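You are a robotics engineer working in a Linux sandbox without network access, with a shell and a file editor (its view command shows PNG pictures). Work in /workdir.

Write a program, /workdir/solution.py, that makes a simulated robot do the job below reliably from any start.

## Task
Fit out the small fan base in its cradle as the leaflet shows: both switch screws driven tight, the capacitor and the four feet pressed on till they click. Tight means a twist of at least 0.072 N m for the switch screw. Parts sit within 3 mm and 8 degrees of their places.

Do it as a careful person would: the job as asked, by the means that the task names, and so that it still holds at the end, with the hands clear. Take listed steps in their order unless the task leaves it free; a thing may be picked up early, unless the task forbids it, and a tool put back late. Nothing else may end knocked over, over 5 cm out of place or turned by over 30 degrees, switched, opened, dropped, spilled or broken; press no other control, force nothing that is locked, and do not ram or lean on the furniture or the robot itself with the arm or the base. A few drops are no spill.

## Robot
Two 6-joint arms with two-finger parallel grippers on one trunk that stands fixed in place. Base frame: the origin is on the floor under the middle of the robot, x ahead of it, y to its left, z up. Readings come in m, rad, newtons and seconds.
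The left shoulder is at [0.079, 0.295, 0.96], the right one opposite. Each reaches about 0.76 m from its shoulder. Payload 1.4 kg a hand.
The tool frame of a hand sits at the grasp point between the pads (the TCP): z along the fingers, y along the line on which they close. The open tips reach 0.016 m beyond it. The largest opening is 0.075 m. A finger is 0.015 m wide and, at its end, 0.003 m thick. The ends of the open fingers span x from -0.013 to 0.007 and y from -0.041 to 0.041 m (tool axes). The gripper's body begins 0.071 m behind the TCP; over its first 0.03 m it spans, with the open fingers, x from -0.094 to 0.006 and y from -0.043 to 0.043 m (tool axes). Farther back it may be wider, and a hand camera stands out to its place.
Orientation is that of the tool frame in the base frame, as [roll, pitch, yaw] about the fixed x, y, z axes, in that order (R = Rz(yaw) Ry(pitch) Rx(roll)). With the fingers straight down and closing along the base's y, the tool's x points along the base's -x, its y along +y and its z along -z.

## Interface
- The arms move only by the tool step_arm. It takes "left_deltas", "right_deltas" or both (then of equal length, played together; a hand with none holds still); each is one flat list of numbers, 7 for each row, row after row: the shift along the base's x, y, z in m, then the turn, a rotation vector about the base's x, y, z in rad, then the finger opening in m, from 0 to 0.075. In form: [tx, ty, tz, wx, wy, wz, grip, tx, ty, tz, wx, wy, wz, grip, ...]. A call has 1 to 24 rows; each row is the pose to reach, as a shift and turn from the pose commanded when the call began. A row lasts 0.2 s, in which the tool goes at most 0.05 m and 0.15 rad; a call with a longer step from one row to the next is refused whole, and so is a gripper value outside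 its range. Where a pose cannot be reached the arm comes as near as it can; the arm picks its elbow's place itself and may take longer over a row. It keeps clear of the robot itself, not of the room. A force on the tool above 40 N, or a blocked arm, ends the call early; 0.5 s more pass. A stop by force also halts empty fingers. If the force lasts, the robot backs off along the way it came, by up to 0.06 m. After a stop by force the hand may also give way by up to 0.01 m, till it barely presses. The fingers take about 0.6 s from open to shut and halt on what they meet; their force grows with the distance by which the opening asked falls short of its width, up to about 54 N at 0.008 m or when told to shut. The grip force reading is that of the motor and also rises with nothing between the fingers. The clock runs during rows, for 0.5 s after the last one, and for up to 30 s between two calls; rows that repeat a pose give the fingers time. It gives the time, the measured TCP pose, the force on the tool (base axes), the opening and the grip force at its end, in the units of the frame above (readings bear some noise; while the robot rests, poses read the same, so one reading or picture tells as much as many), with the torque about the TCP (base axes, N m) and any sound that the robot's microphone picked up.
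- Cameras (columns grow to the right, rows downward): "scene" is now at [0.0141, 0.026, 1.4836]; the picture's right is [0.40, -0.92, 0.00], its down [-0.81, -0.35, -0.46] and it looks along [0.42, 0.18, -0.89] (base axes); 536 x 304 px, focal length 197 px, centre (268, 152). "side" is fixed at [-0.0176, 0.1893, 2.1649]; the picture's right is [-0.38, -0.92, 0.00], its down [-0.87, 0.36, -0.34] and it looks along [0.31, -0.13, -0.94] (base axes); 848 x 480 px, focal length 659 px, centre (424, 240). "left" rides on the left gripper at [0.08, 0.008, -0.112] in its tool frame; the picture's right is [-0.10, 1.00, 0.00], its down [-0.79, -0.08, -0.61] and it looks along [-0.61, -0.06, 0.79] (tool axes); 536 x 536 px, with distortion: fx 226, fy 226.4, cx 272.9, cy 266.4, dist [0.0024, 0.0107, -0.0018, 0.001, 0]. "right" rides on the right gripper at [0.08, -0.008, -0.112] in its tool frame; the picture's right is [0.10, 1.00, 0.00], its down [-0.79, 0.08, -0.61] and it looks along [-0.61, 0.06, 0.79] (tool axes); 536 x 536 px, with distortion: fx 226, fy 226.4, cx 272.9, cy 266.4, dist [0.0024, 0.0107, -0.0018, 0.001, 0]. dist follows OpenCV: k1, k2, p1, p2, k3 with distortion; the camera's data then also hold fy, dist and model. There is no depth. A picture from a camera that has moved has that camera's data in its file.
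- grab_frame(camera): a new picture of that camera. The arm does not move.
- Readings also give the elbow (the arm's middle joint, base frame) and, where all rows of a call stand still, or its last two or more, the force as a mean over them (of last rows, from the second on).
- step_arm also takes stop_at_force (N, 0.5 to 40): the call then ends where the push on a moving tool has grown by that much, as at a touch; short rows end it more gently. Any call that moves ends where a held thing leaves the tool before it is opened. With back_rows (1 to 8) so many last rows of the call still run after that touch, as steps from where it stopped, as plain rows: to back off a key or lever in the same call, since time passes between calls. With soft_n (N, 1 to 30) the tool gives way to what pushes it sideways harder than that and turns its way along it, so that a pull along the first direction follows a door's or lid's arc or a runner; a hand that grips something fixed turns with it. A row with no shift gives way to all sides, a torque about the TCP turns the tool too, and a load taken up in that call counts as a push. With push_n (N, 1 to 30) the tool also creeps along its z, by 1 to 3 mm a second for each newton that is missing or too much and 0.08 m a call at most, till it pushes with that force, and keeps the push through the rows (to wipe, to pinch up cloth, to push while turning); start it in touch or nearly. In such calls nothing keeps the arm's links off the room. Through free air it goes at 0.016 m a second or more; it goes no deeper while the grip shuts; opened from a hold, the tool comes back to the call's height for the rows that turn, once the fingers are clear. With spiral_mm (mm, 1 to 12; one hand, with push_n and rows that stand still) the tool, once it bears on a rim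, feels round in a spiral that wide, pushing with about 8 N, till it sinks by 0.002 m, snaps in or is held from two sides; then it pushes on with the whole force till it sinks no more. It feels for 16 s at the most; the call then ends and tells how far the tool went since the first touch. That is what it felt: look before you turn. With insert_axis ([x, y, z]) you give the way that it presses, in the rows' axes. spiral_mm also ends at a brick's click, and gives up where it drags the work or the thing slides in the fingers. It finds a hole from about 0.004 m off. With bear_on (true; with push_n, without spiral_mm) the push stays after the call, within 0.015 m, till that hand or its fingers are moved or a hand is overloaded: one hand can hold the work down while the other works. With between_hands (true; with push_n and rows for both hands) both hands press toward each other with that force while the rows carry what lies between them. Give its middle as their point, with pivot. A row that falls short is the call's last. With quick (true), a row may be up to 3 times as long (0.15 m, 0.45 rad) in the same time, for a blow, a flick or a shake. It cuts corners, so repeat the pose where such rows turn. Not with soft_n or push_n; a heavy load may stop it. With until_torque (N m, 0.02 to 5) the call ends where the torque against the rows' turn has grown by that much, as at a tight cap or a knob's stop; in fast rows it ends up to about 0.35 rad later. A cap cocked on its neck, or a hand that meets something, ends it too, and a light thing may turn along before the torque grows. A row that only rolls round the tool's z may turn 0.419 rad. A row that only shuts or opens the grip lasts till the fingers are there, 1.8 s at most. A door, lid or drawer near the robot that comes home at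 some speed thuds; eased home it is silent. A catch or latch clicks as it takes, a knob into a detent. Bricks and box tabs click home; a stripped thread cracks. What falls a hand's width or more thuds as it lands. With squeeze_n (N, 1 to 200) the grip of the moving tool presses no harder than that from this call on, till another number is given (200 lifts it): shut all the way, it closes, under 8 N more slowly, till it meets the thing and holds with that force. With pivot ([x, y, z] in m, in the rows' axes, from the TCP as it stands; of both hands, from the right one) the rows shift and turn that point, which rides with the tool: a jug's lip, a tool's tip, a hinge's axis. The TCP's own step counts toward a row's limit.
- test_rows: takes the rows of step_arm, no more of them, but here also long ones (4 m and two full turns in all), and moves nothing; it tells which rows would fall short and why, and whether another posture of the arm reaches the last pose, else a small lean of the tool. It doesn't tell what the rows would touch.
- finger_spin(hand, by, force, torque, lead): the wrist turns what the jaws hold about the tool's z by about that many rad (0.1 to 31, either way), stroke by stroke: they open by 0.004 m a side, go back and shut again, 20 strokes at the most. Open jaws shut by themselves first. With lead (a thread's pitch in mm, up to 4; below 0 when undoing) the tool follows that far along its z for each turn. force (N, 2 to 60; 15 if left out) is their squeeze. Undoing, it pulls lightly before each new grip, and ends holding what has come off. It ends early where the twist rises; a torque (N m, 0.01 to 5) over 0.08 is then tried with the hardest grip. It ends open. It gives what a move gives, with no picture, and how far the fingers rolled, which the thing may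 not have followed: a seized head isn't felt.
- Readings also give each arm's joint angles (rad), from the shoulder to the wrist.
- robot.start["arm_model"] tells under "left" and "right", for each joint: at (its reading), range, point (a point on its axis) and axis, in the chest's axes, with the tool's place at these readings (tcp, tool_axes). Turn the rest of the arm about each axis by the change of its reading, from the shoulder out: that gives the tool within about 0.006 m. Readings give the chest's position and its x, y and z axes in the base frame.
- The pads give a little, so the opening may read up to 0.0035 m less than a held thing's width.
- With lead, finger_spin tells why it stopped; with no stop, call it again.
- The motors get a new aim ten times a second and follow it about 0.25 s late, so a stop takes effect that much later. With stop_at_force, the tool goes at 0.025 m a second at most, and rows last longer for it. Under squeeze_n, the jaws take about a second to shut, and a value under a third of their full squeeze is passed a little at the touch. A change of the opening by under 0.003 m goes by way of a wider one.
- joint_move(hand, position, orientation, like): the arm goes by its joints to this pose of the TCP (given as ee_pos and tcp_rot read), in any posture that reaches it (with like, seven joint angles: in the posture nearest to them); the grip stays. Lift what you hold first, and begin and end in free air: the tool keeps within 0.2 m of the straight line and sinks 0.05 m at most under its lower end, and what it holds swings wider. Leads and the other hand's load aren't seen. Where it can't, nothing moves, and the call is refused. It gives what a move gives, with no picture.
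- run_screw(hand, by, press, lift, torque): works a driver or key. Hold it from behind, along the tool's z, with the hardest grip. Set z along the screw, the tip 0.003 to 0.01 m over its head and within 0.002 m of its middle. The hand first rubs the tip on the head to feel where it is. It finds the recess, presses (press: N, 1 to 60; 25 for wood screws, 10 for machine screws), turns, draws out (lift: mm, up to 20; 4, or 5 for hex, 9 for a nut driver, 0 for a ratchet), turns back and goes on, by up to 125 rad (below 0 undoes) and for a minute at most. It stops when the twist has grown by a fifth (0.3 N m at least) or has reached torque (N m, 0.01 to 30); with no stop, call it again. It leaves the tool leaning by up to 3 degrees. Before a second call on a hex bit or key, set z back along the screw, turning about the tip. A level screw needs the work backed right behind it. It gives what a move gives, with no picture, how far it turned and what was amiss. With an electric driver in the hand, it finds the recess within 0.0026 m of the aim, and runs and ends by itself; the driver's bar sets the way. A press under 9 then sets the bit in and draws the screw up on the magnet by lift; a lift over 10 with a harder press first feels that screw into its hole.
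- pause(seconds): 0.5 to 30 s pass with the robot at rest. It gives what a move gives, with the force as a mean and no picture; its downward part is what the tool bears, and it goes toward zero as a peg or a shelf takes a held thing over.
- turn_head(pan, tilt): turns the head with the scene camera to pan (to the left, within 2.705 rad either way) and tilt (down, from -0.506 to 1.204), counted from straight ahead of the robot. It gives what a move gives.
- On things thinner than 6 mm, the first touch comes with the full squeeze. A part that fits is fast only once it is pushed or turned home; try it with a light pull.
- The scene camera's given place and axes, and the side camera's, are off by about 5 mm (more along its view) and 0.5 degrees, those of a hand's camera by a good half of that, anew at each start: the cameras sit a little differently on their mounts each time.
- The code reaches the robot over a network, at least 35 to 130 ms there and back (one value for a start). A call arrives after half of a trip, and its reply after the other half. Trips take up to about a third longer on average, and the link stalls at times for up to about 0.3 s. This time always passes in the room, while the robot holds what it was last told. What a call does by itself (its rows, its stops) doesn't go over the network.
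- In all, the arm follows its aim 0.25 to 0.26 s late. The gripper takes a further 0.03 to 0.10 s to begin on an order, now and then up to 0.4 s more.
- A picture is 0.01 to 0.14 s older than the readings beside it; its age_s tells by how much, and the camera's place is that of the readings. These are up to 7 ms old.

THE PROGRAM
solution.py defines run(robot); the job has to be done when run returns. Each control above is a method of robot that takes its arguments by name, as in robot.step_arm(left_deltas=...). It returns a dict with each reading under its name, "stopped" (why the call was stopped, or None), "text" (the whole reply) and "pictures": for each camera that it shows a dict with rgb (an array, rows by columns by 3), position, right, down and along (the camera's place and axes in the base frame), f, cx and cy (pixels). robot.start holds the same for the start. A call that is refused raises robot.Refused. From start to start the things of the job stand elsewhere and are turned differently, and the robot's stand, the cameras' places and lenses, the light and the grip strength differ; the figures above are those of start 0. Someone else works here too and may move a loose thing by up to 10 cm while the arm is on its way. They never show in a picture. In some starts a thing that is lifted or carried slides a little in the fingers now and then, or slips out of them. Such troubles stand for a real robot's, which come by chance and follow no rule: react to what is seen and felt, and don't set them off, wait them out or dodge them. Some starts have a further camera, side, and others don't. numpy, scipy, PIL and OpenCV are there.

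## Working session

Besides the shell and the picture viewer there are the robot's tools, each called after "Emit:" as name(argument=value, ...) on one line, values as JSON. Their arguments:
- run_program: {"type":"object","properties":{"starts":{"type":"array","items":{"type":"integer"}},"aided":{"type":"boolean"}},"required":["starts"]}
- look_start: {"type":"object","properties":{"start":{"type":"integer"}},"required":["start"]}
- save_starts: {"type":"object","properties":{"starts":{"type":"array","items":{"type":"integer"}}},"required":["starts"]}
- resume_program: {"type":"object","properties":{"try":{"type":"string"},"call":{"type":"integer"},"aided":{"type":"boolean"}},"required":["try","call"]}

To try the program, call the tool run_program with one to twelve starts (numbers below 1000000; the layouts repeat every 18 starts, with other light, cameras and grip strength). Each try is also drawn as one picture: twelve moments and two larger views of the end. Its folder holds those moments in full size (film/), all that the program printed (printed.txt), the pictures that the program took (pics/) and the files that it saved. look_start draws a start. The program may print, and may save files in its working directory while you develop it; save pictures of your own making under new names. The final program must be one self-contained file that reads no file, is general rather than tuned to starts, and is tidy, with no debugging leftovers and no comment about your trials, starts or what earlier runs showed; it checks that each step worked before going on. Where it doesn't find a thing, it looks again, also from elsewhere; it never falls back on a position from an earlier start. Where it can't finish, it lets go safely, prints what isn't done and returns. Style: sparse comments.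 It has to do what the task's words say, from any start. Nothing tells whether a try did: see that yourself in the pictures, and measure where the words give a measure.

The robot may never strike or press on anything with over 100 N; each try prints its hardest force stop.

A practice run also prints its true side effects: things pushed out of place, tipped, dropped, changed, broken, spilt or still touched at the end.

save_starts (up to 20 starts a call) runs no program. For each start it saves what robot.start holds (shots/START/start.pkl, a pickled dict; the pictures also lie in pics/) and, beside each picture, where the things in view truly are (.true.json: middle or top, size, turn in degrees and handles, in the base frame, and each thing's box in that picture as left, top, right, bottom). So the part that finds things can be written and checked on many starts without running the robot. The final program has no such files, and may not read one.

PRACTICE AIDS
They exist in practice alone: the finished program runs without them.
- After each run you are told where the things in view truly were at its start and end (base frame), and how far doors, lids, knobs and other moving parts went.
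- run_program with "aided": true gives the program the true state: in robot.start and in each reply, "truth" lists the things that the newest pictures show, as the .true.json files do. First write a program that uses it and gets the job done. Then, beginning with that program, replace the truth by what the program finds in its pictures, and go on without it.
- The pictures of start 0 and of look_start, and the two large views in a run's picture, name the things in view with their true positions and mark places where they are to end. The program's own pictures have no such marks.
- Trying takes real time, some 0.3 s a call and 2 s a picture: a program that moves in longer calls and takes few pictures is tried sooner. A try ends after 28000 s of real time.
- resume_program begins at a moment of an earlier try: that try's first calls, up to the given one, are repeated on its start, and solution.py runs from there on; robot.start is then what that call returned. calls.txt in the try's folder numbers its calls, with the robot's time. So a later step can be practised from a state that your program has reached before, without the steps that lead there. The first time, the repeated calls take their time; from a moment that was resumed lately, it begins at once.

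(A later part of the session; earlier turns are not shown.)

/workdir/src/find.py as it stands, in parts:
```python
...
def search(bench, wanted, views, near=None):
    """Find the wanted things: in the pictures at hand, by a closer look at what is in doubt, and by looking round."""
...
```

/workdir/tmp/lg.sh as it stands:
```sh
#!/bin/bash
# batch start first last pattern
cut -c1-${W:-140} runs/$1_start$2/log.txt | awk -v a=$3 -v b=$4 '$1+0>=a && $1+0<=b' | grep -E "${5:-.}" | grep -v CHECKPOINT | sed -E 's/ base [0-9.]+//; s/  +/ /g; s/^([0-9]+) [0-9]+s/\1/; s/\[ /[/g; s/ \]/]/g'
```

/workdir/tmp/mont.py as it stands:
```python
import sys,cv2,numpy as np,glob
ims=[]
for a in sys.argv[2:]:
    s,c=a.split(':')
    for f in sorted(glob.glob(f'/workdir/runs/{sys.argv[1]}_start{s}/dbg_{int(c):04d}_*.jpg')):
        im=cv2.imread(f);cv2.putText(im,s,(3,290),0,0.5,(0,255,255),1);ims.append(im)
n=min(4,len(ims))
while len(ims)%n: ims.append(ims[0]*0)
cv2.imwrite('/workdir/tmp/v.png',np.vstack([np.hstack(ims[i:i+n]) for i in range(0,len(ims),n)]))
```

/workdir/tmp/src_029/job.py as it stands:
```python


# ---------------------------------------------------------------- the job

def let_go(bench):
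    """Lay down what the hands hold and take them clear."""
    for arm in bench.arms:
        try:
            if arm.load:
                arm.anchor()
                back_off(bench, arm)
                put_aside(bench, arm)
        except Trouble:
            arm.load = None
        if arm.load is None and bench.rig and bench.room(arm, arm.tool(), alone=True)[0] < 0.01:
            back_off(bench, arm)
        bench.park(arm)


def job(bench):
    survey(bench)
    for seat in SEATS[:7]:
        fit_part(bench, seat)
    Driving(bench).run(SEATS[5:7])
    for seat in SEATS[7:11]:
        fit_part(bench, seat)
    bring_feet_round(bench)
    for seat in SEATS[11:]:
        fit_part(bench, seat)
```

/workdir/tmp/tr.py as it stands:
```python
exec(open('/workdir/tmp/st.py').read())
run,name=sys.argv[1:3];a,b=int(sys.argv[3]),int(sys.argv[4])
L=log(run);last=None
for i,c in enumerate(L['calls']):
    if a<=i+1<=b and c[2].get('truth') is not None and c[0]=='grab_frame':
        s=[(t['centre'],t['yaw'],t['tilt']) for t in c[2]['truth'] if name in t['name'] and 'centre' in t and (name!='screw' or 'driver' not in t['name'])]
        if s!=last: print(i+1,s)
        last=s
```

```bash
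cd /workdir; cat src/screw.py | sed -n 1,465p
```

```text
# ---------------------------------------------------------------- driving the screws

def driver_grip(lean, height):
    return pose(rot(-EY * math.radians(lean)) @ DOWN, (0, 0, height * MM))


def sweep(bench, arm, G, at, lifts, but=None):
    """The longest run of turns, clockwise, through which the hand can hold the upright driver with its tip at the point."""
    yaws = math.atan2(*(at - arm.root)[1::-1]) + np.radians(np.arange(180, -181, -5))
    ok = np.ones(len(yaws), bool)
    for lift in lifts:
        tools = np.array([flat(*(at + EZ * lift), yaw) @ G for yaw in yaws])
        ok &= arm.reach(tools)[1] > 0.03
        if ok.any():
            ok[ok] = bench.room(arm, tools[ok], hand_balls(23, arm.side), but=but, alone=True) > 0.005
    names = ndimage.label(ok)[0]
    return yaws[names == np.bincount(names[ok]).argmax()] if ok.any() else yaws[:0]


def handle_end(view, T):
    """How far along its axis the driver is from T, by the lower end of its yellow handle; None if that does not show."""
    eye = apply(inv(T), view.T[:3, 3])
    front, s = unit(eye * (1, 1, 0)), np.arange(-25, 25, 0.25) * MM
    pts = [front * 0.0063 + np.cross(EZ, front) * u + np.outer(0.060 + s, EZ) for u in (-0.0015, 0, 0.0015)]
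    c = view.colours(view.project(apply(T, np.vstack(pts)))).reshape(3, -1, 3).mean(0)
    yellow = (c[:, :2].min(1) - c[:, 2]) / (c.max(1) + 20)
    k = np.argmin(np.cumsum(yellow - 0.42))
    if not 16 < k < len(s) - 16 or yellow[k:k + 16].mean() < 0.45:
        return None
    return s[k - 8 + np.argmax(ndimage.gaussian_filter1d(c[:, :2].min(1) - c[:, 2], 2, order=1)[k - 8:k + 9])]


class Stand:
    """A hole that the driver can stand in: in its block, or in a post of the base while it changes hands."""

    def __init__(self, top, depth, play, block=None):
        self.own, self.depth, self.play, self.block, self.lost = np.array(top), depth, play, block, False

    def top(self, bench):
        return apply(self.block.T if self.block else bench.base, self.own)

    def yaws(self, bench, arm, G, driver):
        return sweep(bench, arm, G, self.top(bench), (-self.depth, 0.012), driver)

    def look(self, bench, arm):
        view = bench.look(arm)
        if self.block:
            unhide(view, self.block.T)
            first = self.block.T
            starts = [shifted(first, np.r_[d, 0] * 0.004) for d in ((0, 0), *COMPASS[::4])]
            fit = best_fit(view, TOOL_BLOCK, starts, lying(self.block.kind, first, 0.003, 0.03), first, (5, 4, 3, 2, 1.5, 1.5))
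            say('  block', 'share %.2f n %d base %.2f' % (fit.share, fit.count, view.share), (fit.T - first)[:3, 3] * 1e3, pic=(view, TOOL_BLOCK, fit.T))
            self.lost = fit.count > 40 and fit.share < 0.35
            if fit.share > 0.45:
                self.block.T = fit.T
            view.hiders.append((TOOL_BLOCK, self.block.T, 0))
        return view


def middle(yaws):
    return yaws[len(yaws) // 2]


class Driving:
    """Turns the screws by swinging the hand round the upright driver, a quarter turn at a time."""
    GRIPS = [(lean, height) for lean in (20, 30, 40, 48, 56, 63, 70) for height in (82, 100)]
    ASIDES = [(0, 0), (0, 0), (2.5, 0), (-2.5, 0), (0, 2), (0, -2), (5, 0), (-5, 0), (2.5, 2), (-2.5, -2), (2.5, -2), (-2.5, 2)]
    STROKE, PIECES, HEAD, RECESS = math.radians(112), 5, 0.016, 0.0028

    def __init__(self, bench):
        self.bench, self.arm = bench, None
        self.driver, block = (next(t for t in bench.things if t.name == name) for name in ('driver', 'tool block'))
        if self.driver.T is None:
            recover(bench, self.driver, None)
        if block.T is None:
            recover(bench, block, self.driver.at)
        self.block, self.posts = Stand((0, 0, 0.046), 0.04, 0.001, block), [Stand(np.r_[at, POST] * MM, 0.014, 0.0007) for at in POSTS[2:]]
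        self.stand, self.home, self.near = self.block, yaw_of(self.driver.T), self.driver.at

    def facing(self):
        """The held driver's pose in the tool frame, turned about its axis so that x points away from the hand."""
        x = self.driver.held[2, :3]
        return self.driver.held @ flat(0, 0, 0, math.atan2(x[1], x[0]))

    def tip(self):
        return (self.arm.tool() @ self.driver.held)[:3, 3]

    def tool(self, tip, yaw):
        return flat(*tip, yaw) @ inv(self.facing())

    def see(self, stand=None):
        view = stand.look(self.bench, self.arm) if stand else self.bench.look(self.arm)
        slide = handle_end(view, view.load)
        if slide is not None:
            self.driver.held = self.driver.held @ pose(None, EZ * slide)
        if slide is None or abs(slide) > 0.001: say('  slide', slide)
        self.view = view
        return view

    def swing(self, point):
        """Turn the driver about its handle, as it does in the pads, so that its tip lies on the upright line through the point."""
        d = apply(inv(self.arm.tool() @ self.driver.held), np.r_[point[:2], self.tip()[2]]) / 0.11
        self.driver.held = self.driver.held @ pose(None, EZ * 0.11) @ pose(rot((d[1], -d[0], 0))) @ pose(None, -EZ * 0.11)

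    def sight(self, view, stand, wide):
        """Find how the driver leans in its stand."""
        driver, top = self.driver, stand.top(self.bench)
        unhide(view, driver.T)
        hinge = pose(None, EZ * (top[2] - driver.T[2, 3]))
        prior = pose(driver.T[:3, :3], top) @ inv(hinge)
        A = adjoint(inv(hinge))
        stiff = A.T @ np.diag(1 / np.square([stand.play, stand.play, 0.001] + [0.1 if wide else 0.015] * 2 + [1e-3])) @ A
        leans = [(0, 0)] + ([d * r for r, n in ((0.06, 3), (0.12, 2), (0.18, 1)) for d in COMPASS[::n]] if wide else list(COMPASS[::4] * 0.03))
        fit = best_fit(view, DRIVER, [prior @ hinge @ pose(rot((*d, 0))) @ inv(hinge) for d in leans], stiff, prior, (6, 4, 3, 2, 1.5, 1.5))
        say('  sight', 'share %.2f n %d' % (fit.share, fit.count), 'lean', fit.T[:2, 2] * 1e3, 'tip z %.1f' % (fit.T[2, 3] * 1e3), tru('screwdriver'), pic=(view, DRIVER, fit.T))
        if fit.share < 0.5 and not wide:
            return self.sight(view, stand, True)
        if fit.share > 0.35:
            driver.T = fit.T
        return fit.share > 0.35

    def find(self):
        """Look for the driver and its block anew."""
        bench, driver, block = self.bench, self.driver, self.block.block
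        near, driver.T, block.T, last = self.near, None, None, block.T
        found = {s.name: s for s in search(bench, {'driver': 1, 'tool block': 1}, [], near)}
        block.T = found['tool block'].T if 'tool block' in found else last
        if 'driver' not in found:
            raise Missing('the driver is not to be found')
        driver.T, driver.rest = found['driver'].T, found['driver'].rest
        self.stand = None if driver.rest else min([self.block] + self.posts, key=lambda s: math.dist(s.top(bench), driver.at))

    def pick_up(self):
        """Take the driver from where it has fallen, so that it can be stood up again."""
        bench, driver, moves = self.bench, self.driver, []
        for arm, G, own in self.grips():
            cost, tools = grip_costs(bench, arm, driver, driver.T, 0.009, (G[None], np.array([0.0234])))
            if np.isfinite(cost[0]) and any(len(stand.yaws(bench, arm, G, driver)) for stand in self.posts):
                moves.append(Move(cost[0] + own, arm, G, 0.0234, tools[0]))
        if not moves:
            raise Trouble('the driver is out of reach')
        move = min(moves, key=lambda move: move.cost)
        bench.park(move.arm.partner)
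        if not take(bench, move, driver):
            raise Mishap('the driver is not gripped')
        self.arm = move.arm

    def take(self, arm, G, yaw):
        bench, driver, stand = self.bench, self.driver, self.stand
        bench.park(arm.partner)

        def at(back):
            """The closing pads set it upright between them; along them the hand goes by how it leans."""
            top, turn = stand.top(bench), flat(0, 0, 0, yaw)
            lean = pose(rot(EY * math.asin(driver.T[:3, 2] @ turn[:3, 0])))
            return pose(None, top) @ turn @ lean @ pose(None, EZ * (driver.T[2, 3] - top[2])) @ G @ pose(None, -EZ * back)

        def watched(back):
            self.sight(stand.look(bench, arm), stand, False)
            return at(back)

        arm.grip = OPEN
        for spin in (None, 1.0, -1.0):
            show = stand.top(bench) + np.outer(np.arange(0.01, 0.1, 0.01), EZ)
            if bench.face(arm, show[4], 0.22, spin=spin, slant=0.8) and self.sight(stand.look(bench, arm), stand, True):
                break
        else:
            raise Mishap('the driver is not in its stand')
        bench.go(arm, arm.solve(at(0.05))[0])
        arm.follow([arm.solve(watched(0.025))[0], arm.solve(at(0))[0]], pace=0.4)
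        off = arm.settle(lambda: watched(0), leeway(flat(0, 0, 0, yaw)[:3, :3], (2, 1.3, 2), (20, 25, 50)), tries=6)
        arm.fingers(0)
        say('take driver', arm.name, 'off %.1f gap %.1f' % (off, arm.gap * 1e3), tru('screwdriver'))
        if not 0.017 < arm.gap < 0.026:
            arm.fingers(OPEN)
            back_off(bench, arm, driver, 0.06)
            raise Mishap('the driver is not gripped')
        stand.look(bench, arm)
        slip = untwist(inv(at(0)) @ arm.tool())
        driver.held = inv(G @ twist(slip * (1, 0, 1, 0, 1, 0))) @ flat(0, 0, 0, yaw_of(driver.T) - yaw)
        depth, start = stand.top(bench)[2] - driver.T[2, 3], arm.tool()
        driver.T, driver.width, arm.load, self.arm, self.stand = None, 0.0234, driver, arm, None
        axis = (start @ driver.held)[:3, 2]
        arm.follow([arm.solve(shifted(start, axis * s))[0] for s in np.linspace(0, depth + 0.015, 6)[1:]], pace=0.3)
        view = self.see()
        for _ in range(3):
            short = (stand.top(bench) - self.tip())[2] + 0.005
            if short > 0:
                arm.follow([bench.raised(arm, arm.q, short + 0.01)], pace=0.3)
                view = self.see()
        unhide(view, view.load)
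        T = view.tool @ self.facing()
        fit = fit_edges(DRIVER, T, [view], [3e-4, 0.002, 3e-4, 0.02, 0.002, 0.001], (5, 4, 3, 2, 1.5, 1.5))
        say('  in hand', 'share %.2f' % fit.share, untwist(inv(T) @ fit.T) * 1e3, 'grip', untwist(G @ self.facing()) * 1e3, tru('screwdriver'), pic=(view, DRIVER, fit.T))
        if fit.share > 0.4:
            driver.held = inv(view.tool) @ fit.T @ inv(self.facing()) @ driver.held

    def hover(self, point, yaw, stand=None):
        arm, tool = self.arm, self.tool(point, yaw)
        self.bench.go(arm, self.bench.raised(arm, arm.solve(tool)[0], 0.03))
        self.see(stand)
        arm.follow([arm.solve(self.tool(point + EZ * 0.008, yaw))[0]], pace=0.3)

    def point(self, where, yaw, fine, stand=None):
        def watched():
            self.see(stand)
            return self.tool(where(), yaw)

        n = len(self.arm.dbg)
        off = aim(self.arm, watched, self.driver.held[:3, 3], 0.005, fine, 30, 70, 6)
        say(' point %.1f n %d q2 %.2f' % (off, len(self.arm.dbg) - n, self.arm.q[2]), (self.tip() - where()) * 1e3)
        return off

    def put(self, stand, yaw):
        bench, arm, driver = self.bench, self.arm, self.driver
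        self.hover(stand.top(bench), yaw, stand)

        def depth():
            self.see(stand)
            say('  depth', (self.tip() - stand.top(bench)) * 1e3, tru('screwdriver'))
            return (stand.top(bench) - self.tip())[2]

        for aside in ((0, 0), (3, 0), (-3, 0), (0, 2.5), (0, -2.5), (5.5, 0), (-5.5, 0), (8, 0), (-8, 0)):
            aside = apply(flat(0, 0, 0, yaw), (*aside, 0)) * MM
            for _ in range(3):
                if self.point(lambda: stand.top(bench) + aside, yaw, 1.0, stand) < 2:
                    break
                arm.follow([arm.solve(self.tool(stand.top(bench) + EZ * z, yaw))[0] for z in (0.02, 0.008)], pace=0.3)
            arm.dip((self.tip() - stand.top(bench))[2] + 0.007)
            arm.shake([arm.q, arm.solve(self.tool(stand.top(bench) + aside - EZ * 0.009, yaw))[0]], [0.9] * 4, -EZ * 2, driver.held[:3, 3])
            if 0.005 < depth() < 0.04 and not stand.lost:
                break
            arm.follow([arm.solve(self.tool(stand.top(bench) + EZ * 0.008, yaw))[0]], pace=0.3)
        else:
            raise Trouble('the driver does not go into its stand')
        self.swing(stand.top(bench))
        deep = (stand.top(bench) - self.tip())[2]
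        while deep < 0.04:
            path = [arm.solve(self.tool(stand.top(bench) - EZ * (deep + s), yaw))[0] for s in (0.006, 0.012)]
            arm.shake([arm.q] + path, [0.8] * 4, -EZ * 1.5, driver.held[:3, 3])
            before, deep = deep, depth()
            if deep < before + 0.003:
                break
        arm.shake([arm.q], [0.6] * 2)
        T, tool = arm.tool() @ driver.held, arm.tool()
        driver.T, driver.held, arm.load, self.arm, self.stand = flat(*(stand.top(bench) - EZ * deep), yaw_of(T)), None, None, None, stand
        arm.fingers(OPEN)
        arm.follow([arm.solve(tool @ pose(None, -EZ * s))[0] for s in (0.02, 0.04, 0.06)], pace=0.4)
        say('stood', 'deep %.1f' % (deep * 1e3), 'yaw off home %.0f' % math.degrees(wrap(yaw_of(T) - self.home)), tru('screwdriver'))

    def turns(self, arm, G, seat):
        return sweep(self.bench, arm, G, apply(self.bench.base @ seat.T, EZ * self.HEAD), (-0.007, 0.007), self.driver)

    def ready(self, arm, G, seat, creep=0.0):
        """How much more than a stroke the hand can swing at the screw, also after the driver has crept in the pads."""
        leans = [G @ pose(rot(EY * a)) for a in {0, creep}]
        return min(np.ptp(yaws) if len(yaws) else 0 for yaws in (self.turns(arm, H, seat) for H in leans)) - self.STROKE

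    def grips(self):
        return [(arm, driver_grip(lean, height), abs(lean - 45) / 30 + abs(height - 100) / 30) for arm in self.bench.arms for lean, height in self.GRIPS]

    def fetch(self, seats):
        """Get the driver into a hand that can turn the first of the screws, by way of a post if need be."""
        bench, driver = self.bench, self.driver
        for arm in bench.arms:
            arm.fix = np.eye(4)
        if self.arm is None and self.stand is None:
            self.pick_up()
        options = []
        for arm, G, cost in self.grips():
            spare = [self.ready(arm, G, seat, -0.1) for seat in seats]
            if spare[0] > 0:
                options.append((cost + sum(3 * (s <= 0) - min(max(s, 0), 0.5) for s in spare), arm, G))
        if self.stand is self.block:
            direct = [(cost, arm, G, self.block.yaws(bench, arm, G, driver)) for cost, arm, G in options]
            direct = [option for option in direct if len(option[3]) > 2]
            if direct:
                _, arm, G, yaws = min(direct, key=lambda o: o[0])
                say('direct', arm.name, np.degrees(math.acos(-G[2, 2])), G[2, 3], np.degrees(yaws[[0, -1]]))
                return self.take(arm, G, middle(yaws))
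            first = [(cost - 0.05 * min(12, len(yaws), max(len(p.yaws(bench, arm, G, driver)) for p in self.posts)) * 5, arm, G, yaws)
                     for arm, G, cost in self.grips() for yaws in [self.block.yaws(bench, arm, G, driver)] if len(yaws)]
            if not first:
                raise Trouble('the driver is out of reach')
            _, arm, G, yaws = min(first, key=lambda o: o[0])
            say('first', arm.name, np.degrees(math.acos(-G[2, 2])), G[2, 3], np.degrees(yaws[[0, -1]]))
            self.take(arm, G, middle(yaws))
        ways = []
        for post in self.posts if self.arm else [self.stand]:
            puts = post.yaws(bench, self.arm, inv(self.facing()), driver) if self.arm else np.zeros(9)
            for cost, arm, G in sorted(options, key=lambda o: o[0])[:6] if len(puts) else []:
                yaws = post.yaws(bench, arm, G, driver)
                if len(yaws):
                    ways.append((cost + 5 / len(puts) + 5 / len(yaws), post, middle(puts), arm, G, middle(yaws)))
        if not ways:
            raise Trouble('no hand can turn the screw')
        _, post, put, arm, G, yaw = min(ways, key=lambda w: w[0])
        say('relay', post.own * 1e3, arm.name, np.degrees(math.acos(-G[2, 2])), G[2, 3])
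        if self.arm:
            self.put(post, put)
        self.take(arm, G, yaw)

    def get_hold(self):
        if self.stand is None:
            return self.pick_up()
        options = [(cost + 5 / len(yaws), arm, G, middle(yaws)) for arm, G, cost in self.grips()
                   for yaws in [self.stand.yaws(self.bench, arm, G, self.driver)] if len(yaws)]
        if not options:
            raise Trouble('the driver is out of reach')
        self.take(*min(options, key=lambda o: o[0])[1:])

    def put_back(self):
        """Stand the driver in its block, turned as it was found."""
        bench, driver = self.bench, self.driver

        def edge(yaws):
            return 1 / np.minimum(np.arange(len(yaws)) + 1, len(yaws) - np.arange(len(yaws))) ** 2

        if self.arm is None:
            self.get_hold()
        block = self.block.block
        if bench.face(self.arm, block.at, 0.24, show=block.skin) and self.block.look(bench, self.arm) and self.block.lost:
            recover(bench, block, block.at)
        for last in (False, True):
            arm, G = self.arm, inv(self.facing())
            arm.fix = np.eye(4)
            ahead = yaw_of(G @ driver.held) - self.home
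            yaws = self.block.yaws(bench, arm, G, driver)
            cost = (wrap(yaws + ahead) / 0.15) ** 2 + edge(yaws)
            if len(yaws) and (last or cost.min() < 3):
                return self.put(self.block, yaws[cost.argmin()])
            ways = []
            for other, H, own in self.grips():
                c = self.block.yaws(bench, other, H, driver)
                for post in self.posts if len(c) else []:
                    a, b = post.yaws(bench, arm, G, driver), post.yaws(bench, other, H, driver)
                    if len(a) and len(b):
                        (A, B, C), (ea, eb, ec) = np.ix_(a, b, c), np.ix_(edge(a), edge(b), edge(c))
                        cost = (wrap(A + ahead - B + C) / 0.15) ** 2 + 3 * (ea + eb + ec)
                        i, j, _ = np.unravel_index(cost.argmin(), cost.shape)
                        ways.append((cost.min() + own, post, a[i], other, H, b[j]))
            if last or not ways:
                break
            _, post, put, other, H, yaw = min(ways, key=lambda w: w[0])
            say('relay back', post.own * 1e3, other.name, np.degrees(math.acos(-H[2, 2])), H[2, 3])
            self.put(post, put)
            self.take(other, H, yaw)
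        raise Trouble('the driver cannot be put back')

    def twist(self):
        return self.arm.reply[self.arm.name + '_ft_torque'][2]

    def draw_out(self, top, wound):
        """A bit that is still wound up in a tight screw would lift the base with it, so it is turned back first."""
        arm = self.arm
        for _ in range(4):
            for _ in range(4):
                if abs(wound) > 0.05:
                    arm.shake([arm.q, arm.solve(self.tool(self.tip(), yaw_of(arm.tool() @ self.facing()) + 0.35 * wound))[0]], [0.8] * 4)
                    say(' unwound %.2f to %.2f' % (wound, self.twist()))
                    wound = self.twist()
            low, tool, deep = arm.q, arm.tool(), top - self.tip()[2]
            path = [arm.solve(shifted(tool, EZ * z))[0] for z in (0.002, deep + 0.008)]
            if not wound:
                arm.follow(path, pace=0.5)
                return
            arm.shake([low] + path, [0.9] * 6)
            self.see()
            say(' drawn', (self.tip()[2] - top) * 1e3, (arm.tool() - tool)[:3, 3] * 1e3, arm.fix[:3, 3] * 1e3, self.twist(), tru('fan base'))
            if self.tip()[2] > top:
                return
            arm.shake([arm.q, low], [0.9] * 4)
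            self.see()
            wound = math.copysign(max(0.08, abs(self.twist())), self.twist())

    def tighten(self, seat, seats):
        """The tip's height tells whether it is in the recess and whether the screw goes down; the twist tells when it is tight."""
        bench, driver = self.bench, self.driver
        head = apply(bench.base @ seat.T, EZ * self.HEAD)
        top, misses, tights, levels, twists, end = head, 0, 0, [], [], None
        for stroke in range(self.MOST):
            if self.arm is None or self.ready(self.arm, inv(self.facing()), seat) < -0.1:
                self.fetch(seats)
                levels, twists, end = [], [], None
            arm = self.arm
            yaws = self.turns(arm, inv(self.facing()), seat)
            span = min(self.STROKE, np.ptp(yaws))
            if end is None:
                end = middle(yaws) - span / 2
                self.hover(top, end + span)
            end = np.clip(end, yaws[-1], yaws[0] - span)
            now = end + wrap(yaw_of(arm.tool() @ self.facing()) - end - span / 2) + span / 2
            arm.follow([arm.solve(self.tool(top + EZ * 0.008, yaw))[0] for yaw in np.linspace(now, end + span, 8)[1:]])
            aside = np.array(self.ASIDES[misses % len(self.ASIDES)]) * MM

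            def place(yaw, z):
                return apply(flat(head[0], head[1], z, yaw), (*aside, 0))

            if self.point(lambda: place(end + span, top[2]), end + span, 0.9) > 3:
                continue
            arm.dip(self.tip()[2] - top[2] + 0.006)
            self.see()
            level, felt, tight = self.tip()[2], [], False
            say(' dip', stroke, (self.tip() - top) * 1e3, 'aside', aside * 1e3)
            for piece in range(self.PIECES * (level > top[2] - 0.0072)):
                path = end + span * (1 - (piece + np.array([0.5, 1])) / self.PIECES)
                arm.follow([arm.solve(self.tool(place(yaw, level), yaw))[0] for yaw in path], force=-EZ * (5 if stroke < 15 else 7), at=driver.held[:3, 3])
                felt.append(self.twist())
                wound = felt[-1] - (np.median(twists, 0)[piece] if len(twists) > 2 else 0.15)
                tight = wound > 0.17
                if tight:
                    break
            self.see()
            sunk = top[2] - self.tip()[2]
            say(' end', stroke, (arm.tool() @ self.facing())[:3, :3].T @ (self.tip() - head) * 1e3, 'sunk %.1f' % (sunk * 1e3), 'felt', felt, 'lean %.0f' % math.degrees(math.acos(-driver.held[2, 2])),
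                [(c[0][2], c[1]) for c in tru('screw', head)], pic=(self.view, SCREW, shifted(bench.base @ seat.T, top - head)) if stroke % 6 == 0 else None)
            engaged = felt and (0.0015 if levels else -0.002) < sunk < 0.0075 and np.linalg.norm((self.tip() - head)[:2]) < 0.008
            if engaged:
                levels.append(self.tip()[2])
                twists += [felt] * (not tight)
                top = np.r_[head[:2], np.clip(top[2] - (sunk - self.RECESS) * 0.6, head[2] - 0.009, head[2] + 0.002)]
            stalled = len(levels) > 7 and np.mean(levels[-8:-5]) - np.mean(levels[-3:]) < 0.0003
            if engaged and not (stalled and aside.any()):
                self.swing(head)
            misses = misses + 1 if stalled or not engaged else 0
            tights = tights + 1 if tight and engaged else 0
            self.draw_out(top[2], wound if felt and wound > 0.08 else 0)
            if tights > (1 if top[2] < head[2] - 0.003 else 2):
                say('TIGHT', stroke, 'down %.1f' % ((head - top)[2] * 1e3))
                seat.fast = True
                return
            if misses > len(self.ASIDES) and not levels:
                break
        if self.MOST < 40: return
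        raise Trouble('a switch screw is not tight')

    MOST = 60

    def persist(self, step, *args):
        """Do the step; if the driver gets lost on the way, find it and begin again."""
        for left in (3, 2, 1, 0):
            try:
                return step(*args)
            except (Mishap, Dropped) as trouble:
                say('MISHAP', trouble)
                if self.arm:
                    arm, self.arm = self.arm, None
                    self.near, self.stand, self.driver.held, arm.load = arm.tool()[:3, 3], None, None, None
                    back_off(self.bench, arm)
                elif self.driver.T is not None:
                    self.near = self.driver.at
                if not left:
                    raise
                if left < 3 or self.stand is None:
                    self.find()

    def run(self, seats):
        try:
            for k, seat in enumerate(seats):
                self.persist(self.tighten, seat, seats[k:])
        finally:
            if self.stand is not self.block and (self.arm or self.driver.T is not None):
                self.persist(self.put_back)
```

```bash
cd /workdir; cat > tmp/dv.py <<'E'
import sys,re
run,a,b=sys.argv[1],int(sys.argv[2]),int(sys.argv[3]);step=int(sys.argv[4]) if len(sys.argv)>4 else 1
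for l in open(f'/workdir/runs/{run}/log.txt'):
    w=l.split()
    if not w or not w[0].isdigit() or not a<=int(w[0])<=b: continue
    if w[2]=='dip' and 'aside' in l: d=re.sub(r'\s+',' ',l.split(' dip ')[1].strip()).replace('[ ','[').replace('aside ','').replace('[0. 0.]','')
    if w[2]=='end':
        if int(w[3])%step: continue
        m=re.search(r'end \d+ (\[.*?\]) sunk (\S+) felt \[(.*?)\] lean (\d+) (.*)',l)
        print(w[0],d,'>',re.sub(r'\s+',' ',m[1]),m[2],[round(float(x)*100) for x in m[3].split(',') if x],m[4],m[5].replace('[(','').replace(')]',''))
    elif w[2] in('TIGHT','direct','first','relay','stood','MISHAP','EXC','take','in'): print(re.sub(r'\s+',' ',l)[:150])
E
python tmp/dv.py 034_start130 539 1470 | awk 'NR<18 || NR>37'
```

```text
539 710s first right 48.0 0.1 [ 78.9 -51.1] 
552 724s take driver right off 0.9 gap 21.1 [([0.597, -0.141, 0.811], -90.0, 0)] 
555 726s in hand share 0.79 [ 0. -0.4 -0. -3.1 -0. -0. ] grip [-1.5 0. 0.5 0. 18.6 -0. ] [([0.599, -0.14, 0.867], -90.0, 0)] 
555 726s relay [-56. -81. 76.8] left 48.0 0.1 
579 749s stood deep 14.9 yaw off home 26 [] 
595 772s take driver left off 0.7 gap 18.6 [] 
598 773s in hand share 0.64 [ 0. 0.5 0.1 14.1 -0.1 -0. ] grip [-1.6 0. -6. 0. 15. -0. ] [] 
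619 0 [-1.9 0.5 -6.8]  > [ 0.5 2. -7.2] 7.2 [9, 13, 6, 9, 6] 49 0.797, 89.0
633 1 [-3.2 1.7 -8.3]  > [ -1. 3.2 -11. ] 8.3 [] 49 0.797, 89.0
641 2 [-3.9 1.7 -10.2]  > [ -1.5 3.5 -13. ] 10.2 [] 49 0.797, 89.0
655 3 [-1.6 2.9 -10. ] [2.5 0. ] > [ 1. 2.8 -12.8] 10.0 [] 49 0.797, 89.0
673 4 [-5.4 0.8 -9.9] [-2.5 0. ] > [ -3.3 3.7 -12.7] 9.9 [] 49 0.797, 89.0
685 5 [-5.6 3.1 -10.8] [0. 2.] > [ -1.8 5.5 -13.7] 10.8 [] 49 0.797, 89.0
700 6 [0.3 -0.9 -4.3] [0. -2.] > [-0.3 -0.9 -7.4] 4.7 [9, 8, 8, 7, 6] 49 0.797, 9.0
721 7 [-0.6 0.8 -3.6]  > [-13.8 -3.8 -29.4] 24.6 [6, 10, 9, 12, 5] 49 0.797, -28.0
735 8 [-3.5 2.2 -8.9]  > [ -0.9 3.6 -12.9] 8.9 [] 49 0.797, -28.0
751 9 [-1. 3.3 -7.7] [2.5 0. ] > [ 1.5 2.8 -11.3] 7.4 [] 49 0.797, -28.0
1114 30 [0. 0. -4.5]  > [ 0.7 0.4 -14.5] 5.5 [9, 5, 12, 7, 6] 54 0.793, 86.0
1133 31 [0. 0. -4.5]  > [ 0.7 0.3 -14.6] 5.6 [11, 12, 12, 10, 6] 55 0.793, -4.0
1154 32 [0. -0. -4.6]  > [ 0.5 0.2 -14.8] 5.8 [8, 11, 9, 8, 3] 55 0.793, -94.0
1167 33 [-0.2 -0.2 -4.9]  > [ 0.6 0.2 -15.1] 6.1 [9, 11, 8, 8, 6] 55 0.792, 176.0
1186 34 [-1.2 1. -3.4]  > [ 0.1 0.1 -14.8] 5.8 [8, 24, 37] 56 0.792, 135.0
1210 35 [0.1 0.4 -5.4]  > [ 0.7 0.3 -14.9] 5.9 [5, 9, 33] 56 0.792, 134.0
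1216 1417s TIGHT 35 down 9.0 
1234 0 [-1.8 1.9 -7.4]  > [-0.7 2.3 -7.5] 7.4 [] 56 0.797, -104.0
1246 1 [-2.2 1.7 -7.4]  > [-1. 2.4 -7.5] 7.4 [] 56 0.797, -104.0
1262 2 [0.4 3.1 -7.2] [2.5 0. ] > [ 1.8 2.4 -7.3] 7.2 [] 56 0.797, -104.0
1278 3 [-4.6 0.2 -7.5] [-2.5 0. ] > [-3.9 2.1 -7.6] 7.5 [] 56 0.797, -104.0
1289 4 [-2.4 3.5 -7.2] [0. 2.] > [ 1.1 0.3 -10. ] 10.0 [8, 9, 7, 10, 4] 56 0.797, -110.0
1301 5 [-0.1 0. -7.9] [0. -2.] > [ 0. -0.1 -7.9] 7.9 [] 56 0.797, -110.0
1315 6 [2.2 3.9 -7.4] [5. 0.] > [ 3.7 2.3 -7.5] 7.4 [] 56 0.797, -110.0
1332 7 [-6.6 -2. -6.5] [-5. 0.] > [-22.2 -12.2 -35.1] 32.6 [6, 7, 10, 9, 6] 56 0.797, -110.0
1348 8 [-1. 4.1 -7.4] [2.5 2. ] > [ 1.1 3.9 -7.5] 7.4 [] 56 0.797, -110.0
1364 9 [-3.6 -0.5 -7.8] [-2.5 -2. ] > [-3.4 1. -7.6] 7.6 [] 56 0.797, -110.0
1376 10 [0.9 1.3 -9. ] [2.5 -2. ] > [ 1.4 0.5 -9. ] 9.0 [] 56 0.797, -110.0
1386 11 [-5.7 2.7 -10.1] [-2.5 2. ] > [ -3.6 4.7 -10.3] 10.1 [] 56 0.797, -110.0
1400 12 [-1.8 1.8 -7.4]  > [-0.6 2.2 -7.5] 7.4 [] 56 0.797, -110.0
1403 1572s relay back [-56. -81. 76.8] right 48.0 0.1 
1429 1598s stood deep 18.8 yaw off home 26 [] 
1441 1618s take driver right off 0.8 gap 19.8 [([0.456, 0.055, 0.868], -61.0, 6)] 
1444 1620s in hand share 0.78 [-0. 0.2 -0.1 -1.8 -0.1 -0. ] grip [-0.4 0. -1.2 0. 3.5 0. ] [([0.455, 0.054, 0.895], -62.0, 6)] 
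1470 1646s stood deep 23.9 yaw off home 1 [([0.591, -0.143, 0.811], -89.0, 2)] 
1470 1646s EXC a switch screw is not tight 
```

```bash
cd /workdir; tmp/lg.sh 034 130 579 640 "sight|slide|point|dip" | head -14; grep -h "in hand" runs/034_start1{27,29,31,34,37}/log.txt | cut -c1-140 | sed -E 's/  +/ /g'; python tmp/mont.py 034 130:598 130:593 130:619 130:1114
```

```text
582 sight share 0.82 n 111 lean [-110.9 -116.5] tip z 803.0 []
584 sight share 0.73 n 124 lean [-95.8 -120.1] tip z 802.6 []
586 sight share 0.90 n 123 lean [-85.5 -150.6] tip z 802.3 []
588 sight share 0.86 n 122 lean [-75.4 -162.7] tip z 801.8 []
590 sight share 0.87 n 123 lean [-69.2 -168.1] tip z 801.8 []
592 sight share 0.80 n 122 lean [-69.2 -171.4] tip z 801.7 []
594 sight share 0.87 n 122 lean [-67.3 -171.8] tip z 801.7 []
598 slide -0.00525
611 point 1.0 n 4 q2 1.65 [2. -1.6 4.9]
613 dip 0 [-1.9 0.5 -6.8] aside [0. 0.]
630 point 0.6 n 4 q2 1.66 [1.8 -1.1 5.3]
632 dip 1 [-3.2 1.7 -8.3] aside [0. 0.]
638 point 0.9 n 1 q2 1.64 [1.6 -1.3 5.1]
640 dip 2 [-3.9 1.7 -10.2] aside [0. 0.]
737 816s in hand share 0.75 [-0. -0.3 -0. -2.1 -0. -0. ] grip [ 0.5 0. 1.4 -0. -9.4 0. ] [([0.62, -0.14, 0.858], -86.0, 0)]
1618 1865s in hand share 0.89 [-0.1 -0.2 -0.1 -1.8 0.1 -0. ] grip [-1.2 0. -0.7 -0. 2.3 0. ] [([0.497, 0.066, 0.894], -81.0, 9)]
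1805 2108s in hand share 0.82 [ 0. -0.5 -0. -3.3 -0.1 -0. ] grip [ 0.31 0. 0.01 -0. 0.17 0. ] [([0.508, 0.057, 0.89], -70.0, 0)
832 1123s in hand share 0.66 [-0. -0.2 -0.1 -7.7 -0. 0. ] grip [-1.7 0. 0.2 0. 18.2 -0. ] []
866 1162s in hand share 0.55 [-0. 0.4 -0. 3. -0.1 0. ] grip [-1.3 0. -1.2 -0. 11.7 0. ] []
1850 2276s in hand share 0.69 [ -0.1 -1.2 -0.1 -12.3 -0.3 -0. ] grip [-1.4 0. -2.2 -0. 8.2 0. ] [([0.456, 0.056, 0.893], -58.0, 2
472 589s in hand share 0.79 [ 0. 0.2 0.1 -2. -0.1 0. ] grip [-0.9 0. -0. 0. 6.3 -0. ] []
513 636s in hand share 0.65 [ 0.1 0.7 0.2 12.6 -0.1 -0. ] grip [ 0.5 0. -0.1 -0. -10.7 0. ] [([0.548, -0.033, 0.889], -97.0, 8)
1414 1719s in hand share 0.71 [-0. 1.2 0.1 10.8 -0.1 0. ] grip [-0.3 0. -2.5 -0. 5.6 0. ] [([0.547, -0.047, 0.894], -100.0, 8)]
405 573s in hand share 0.83 [-0. 0.1 -0.1 4.4 0.2 -0. ] grip [ 0.1 0. 1.6 0. -2.9 -0. ] []
445 623s in hand share 0.73 [-0. 0.9 0. 13.8 -0.1 -0. ] grip [-1.8 0. -3. 0. 15. -0. ] []
1335 1723s in hand share 0.83 [ 0. 0.5 0.1 7.2 0.1 -0. ] grip [-0.11 0. 0.77 -0. -0.63 0. ] []
1440 1862s in hand share 0.65 [-0.1 0.1 -0.1 3.1 -0.2 -0. ] grip [-0.6 0. -1.9 0. 6.5 -0. ] [([0.5, 0.051, 0.89], -54.0, 8)]
489 656s in hand share 0.85 [ 0.1 0.6 0. 6.3 -0.1 -0. ] grip [-1.4 0. -0.8 -0. 10.9 -0. ] [([0.645, -0.115, 0.862], -119.0, 2)]
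529 701s in hand share 0.76 [ 0. 1.3 -0. 18.4 -0.1 -0. ] grip [ 0.7 0. -2.1 0. -11.2 0. ] []
1473 1819s in hand share 0.81 [-0.2 0.7 -0.2 7.2 -0.1 -0. ] grip [-0.5 0. -2.7 -0. 2.3 0. ] [([0.454, 0.102, 0.891], -93.0, 4)]
```

View /workdir/tmp/v.png

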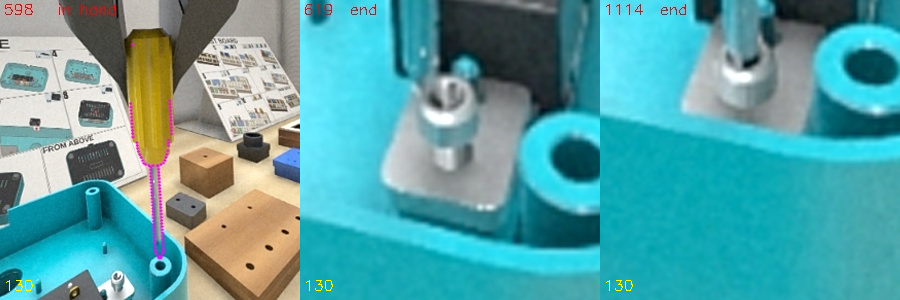

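```bash
cd /workdir; for s in 129 130 137 134; do echo $s; python tmp/tr.py 034_start$s screwdriver 600 1400 | grep -v "\[\]" | awk 'NR%12==1' | head -6; done; grep -n "^DRIVER" -A4 src/parts.py; for s in 127 129 130 131 134 136 137; do echo -n "$s: "; grep -h "  slide" runs/034_start$s/log.txt | awk '{if($4=="None")n++; else {printf "%s:%.1f ", $1,$4*1000}} END {print " none",n}' | cut -c1-260; done
```

```text
129
801 [([0.676, -0.139, 0.811], -97.0, 1)]
130
137
602 [([0.475, 0.25, 0.876], -19.0, 4)]
640 [([0.478, 0.247, 0.875], -18.0, 4)]
678 [([0.478, 0.249, 0.867], -18.0, 4)]
727 [([0.478, 0.249, 0.873], -18.0, 4)]
778 [([0.478, 0.248, 0.873], -18.0, 5)]
823 [([0.48, 0.247, 0.873], -18.0, 5)]
134
602 [([0.53, 0.206, 0.866], -89.0, 4)]
641 [([0.526, 0.199, 0.872], 21.0, 4)]
679 [([0.528, 0.199, 0.866], 21.0, 4)]
718 [([0.527, 0.2, 0.87], 21.0, 4)]
752 [([0.529, 0.199, 0.87], 22.0, 4)]
794 [([0.531, 0.206, 0.863], -89.0, 4)]
119:DRIVER = turned(2, [(0, 1.2), (4, 5), (60, 5), (60, 13), (68, 18.5), (75, 19.5), (75, 23.4), (127.5, 23.4), (131.6, 15)], 16, (62, 140))
120-TOOL_BLOCK = Shape(2).prism(rect(60, 60), 0, 46).mark(disc(7, n=10), 46).done()
121-PARTS_BLOCK = Shape(4).prism(rect(80, 135), 0, 20).done()
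122-FOOT = turned(1.5, [(0, 6), (11.5, 6), (11.5, 20), (21, 20), (24, 16.5)]).mark(disc(16.7, n=24), 24).done()
123-SCREW_PROFILE = [(0, 5), (12, 5), (12, 9), (14.3, 9), (16, 7)]
127:  none 
129: 866:-1.2 1850:-1.2  none 
130: 598:-5.2 1444:-2.5  none 
131: 513:-1.5 1414:-1.8  none 
134: 445:-1.8 1440:-2.5  none 
136: 1920:-1.2  none 
137: 529:-2.0 1473:-1.2  none 
```

```bash
cd /workdir; wc -l src/*.py; cat build.sh; cat tmp/efull.py; cat src/job.py
```

```text
   285 src/arm.py
    31 src/devarm.py
   131 src/devlog.py
   531 src/find.py
    55 src/hand.py
   597 src/handle.py
    39 src/job.py
   139 src/kin.py
    88 src/kinds.py
   124 src/parts.py
   214 src/plan.py
   194 src/rake.py
   465 src/screw.py
   160 src/see.py
   107 src/shape.py
   263 src/world.py
  3423 total
#!/bin/bash
cd /workdir; cat src/{kin,shape,see,parts,hand,kinds,arm,world}.py src/{find,plan,handle,rake,screw,job}.py "$@" > solution.py; python -c "import ast;ast.parse(open('solution.py').read())"
CAP=3500
def run(robot):
    robot=Spy(robot)
    try:
        W=Bench(robot);survey(W);patch(W);checkpoint(W,'survey')
        steps(W,['K',0,1,2,3,'L',4,5,6,'F',7,8,9,10,'B',11,12,13,14,15])
        for a in W.arms: W.park(a)
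    except Enough: say('CAP')
    except Exception: trouble()
    finish(robot)


# ---------------------------------------------------------------- the job

def job(bench):
    survey(bench)
    for seats, wanted in ((SEATS[:4], SEATS[:4]), (SEATS[4:7], SEATS[4:])):
        gather(bench, wanted)
        for seat in seats:
            fit_part(bench, seat)
    Driving(bench).run(SEATS[5:7])
    for seat in SEATS[7:11]:
        fit_part(bench, seat)
    bring_feet_round(bench)
    for seat in SEATS[11:]:
        fit_part(bench, seat)


def let_go(bench, arm):
    """Lay down what the hand holds and take it clear."""
    arm.adrift = True
    if bench.rig and bench.room(arm, arm.tool(), alone=True)[0] < 0.01:
        back_off(bench, arm)
    if arm.load:
        put_aside(bench, arm)
    bench.park(arm)


def run(robot):
    bench = Bench(robot)
    for step in [job] + [functools.partial(let_go, arm=arm) for arm in bench.arms]:
        try:
            step(bench)
        except Exception as trouble:
            print('Stopped:', trouble)
    left = ['fit the ' + seat.name for seat in SEATS if not seat.done]
    left += ['tighten a screw' for seat in SEATS if seat.name == 'screw' and not seat.fast]
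    left += ['make the %s click' % seat.name for seat in SEATS if seat.clicks and seat.done and not seat.fast]
    print('Not done: ' + ', '.join(left) if left else 'All parts are fitted.')
```

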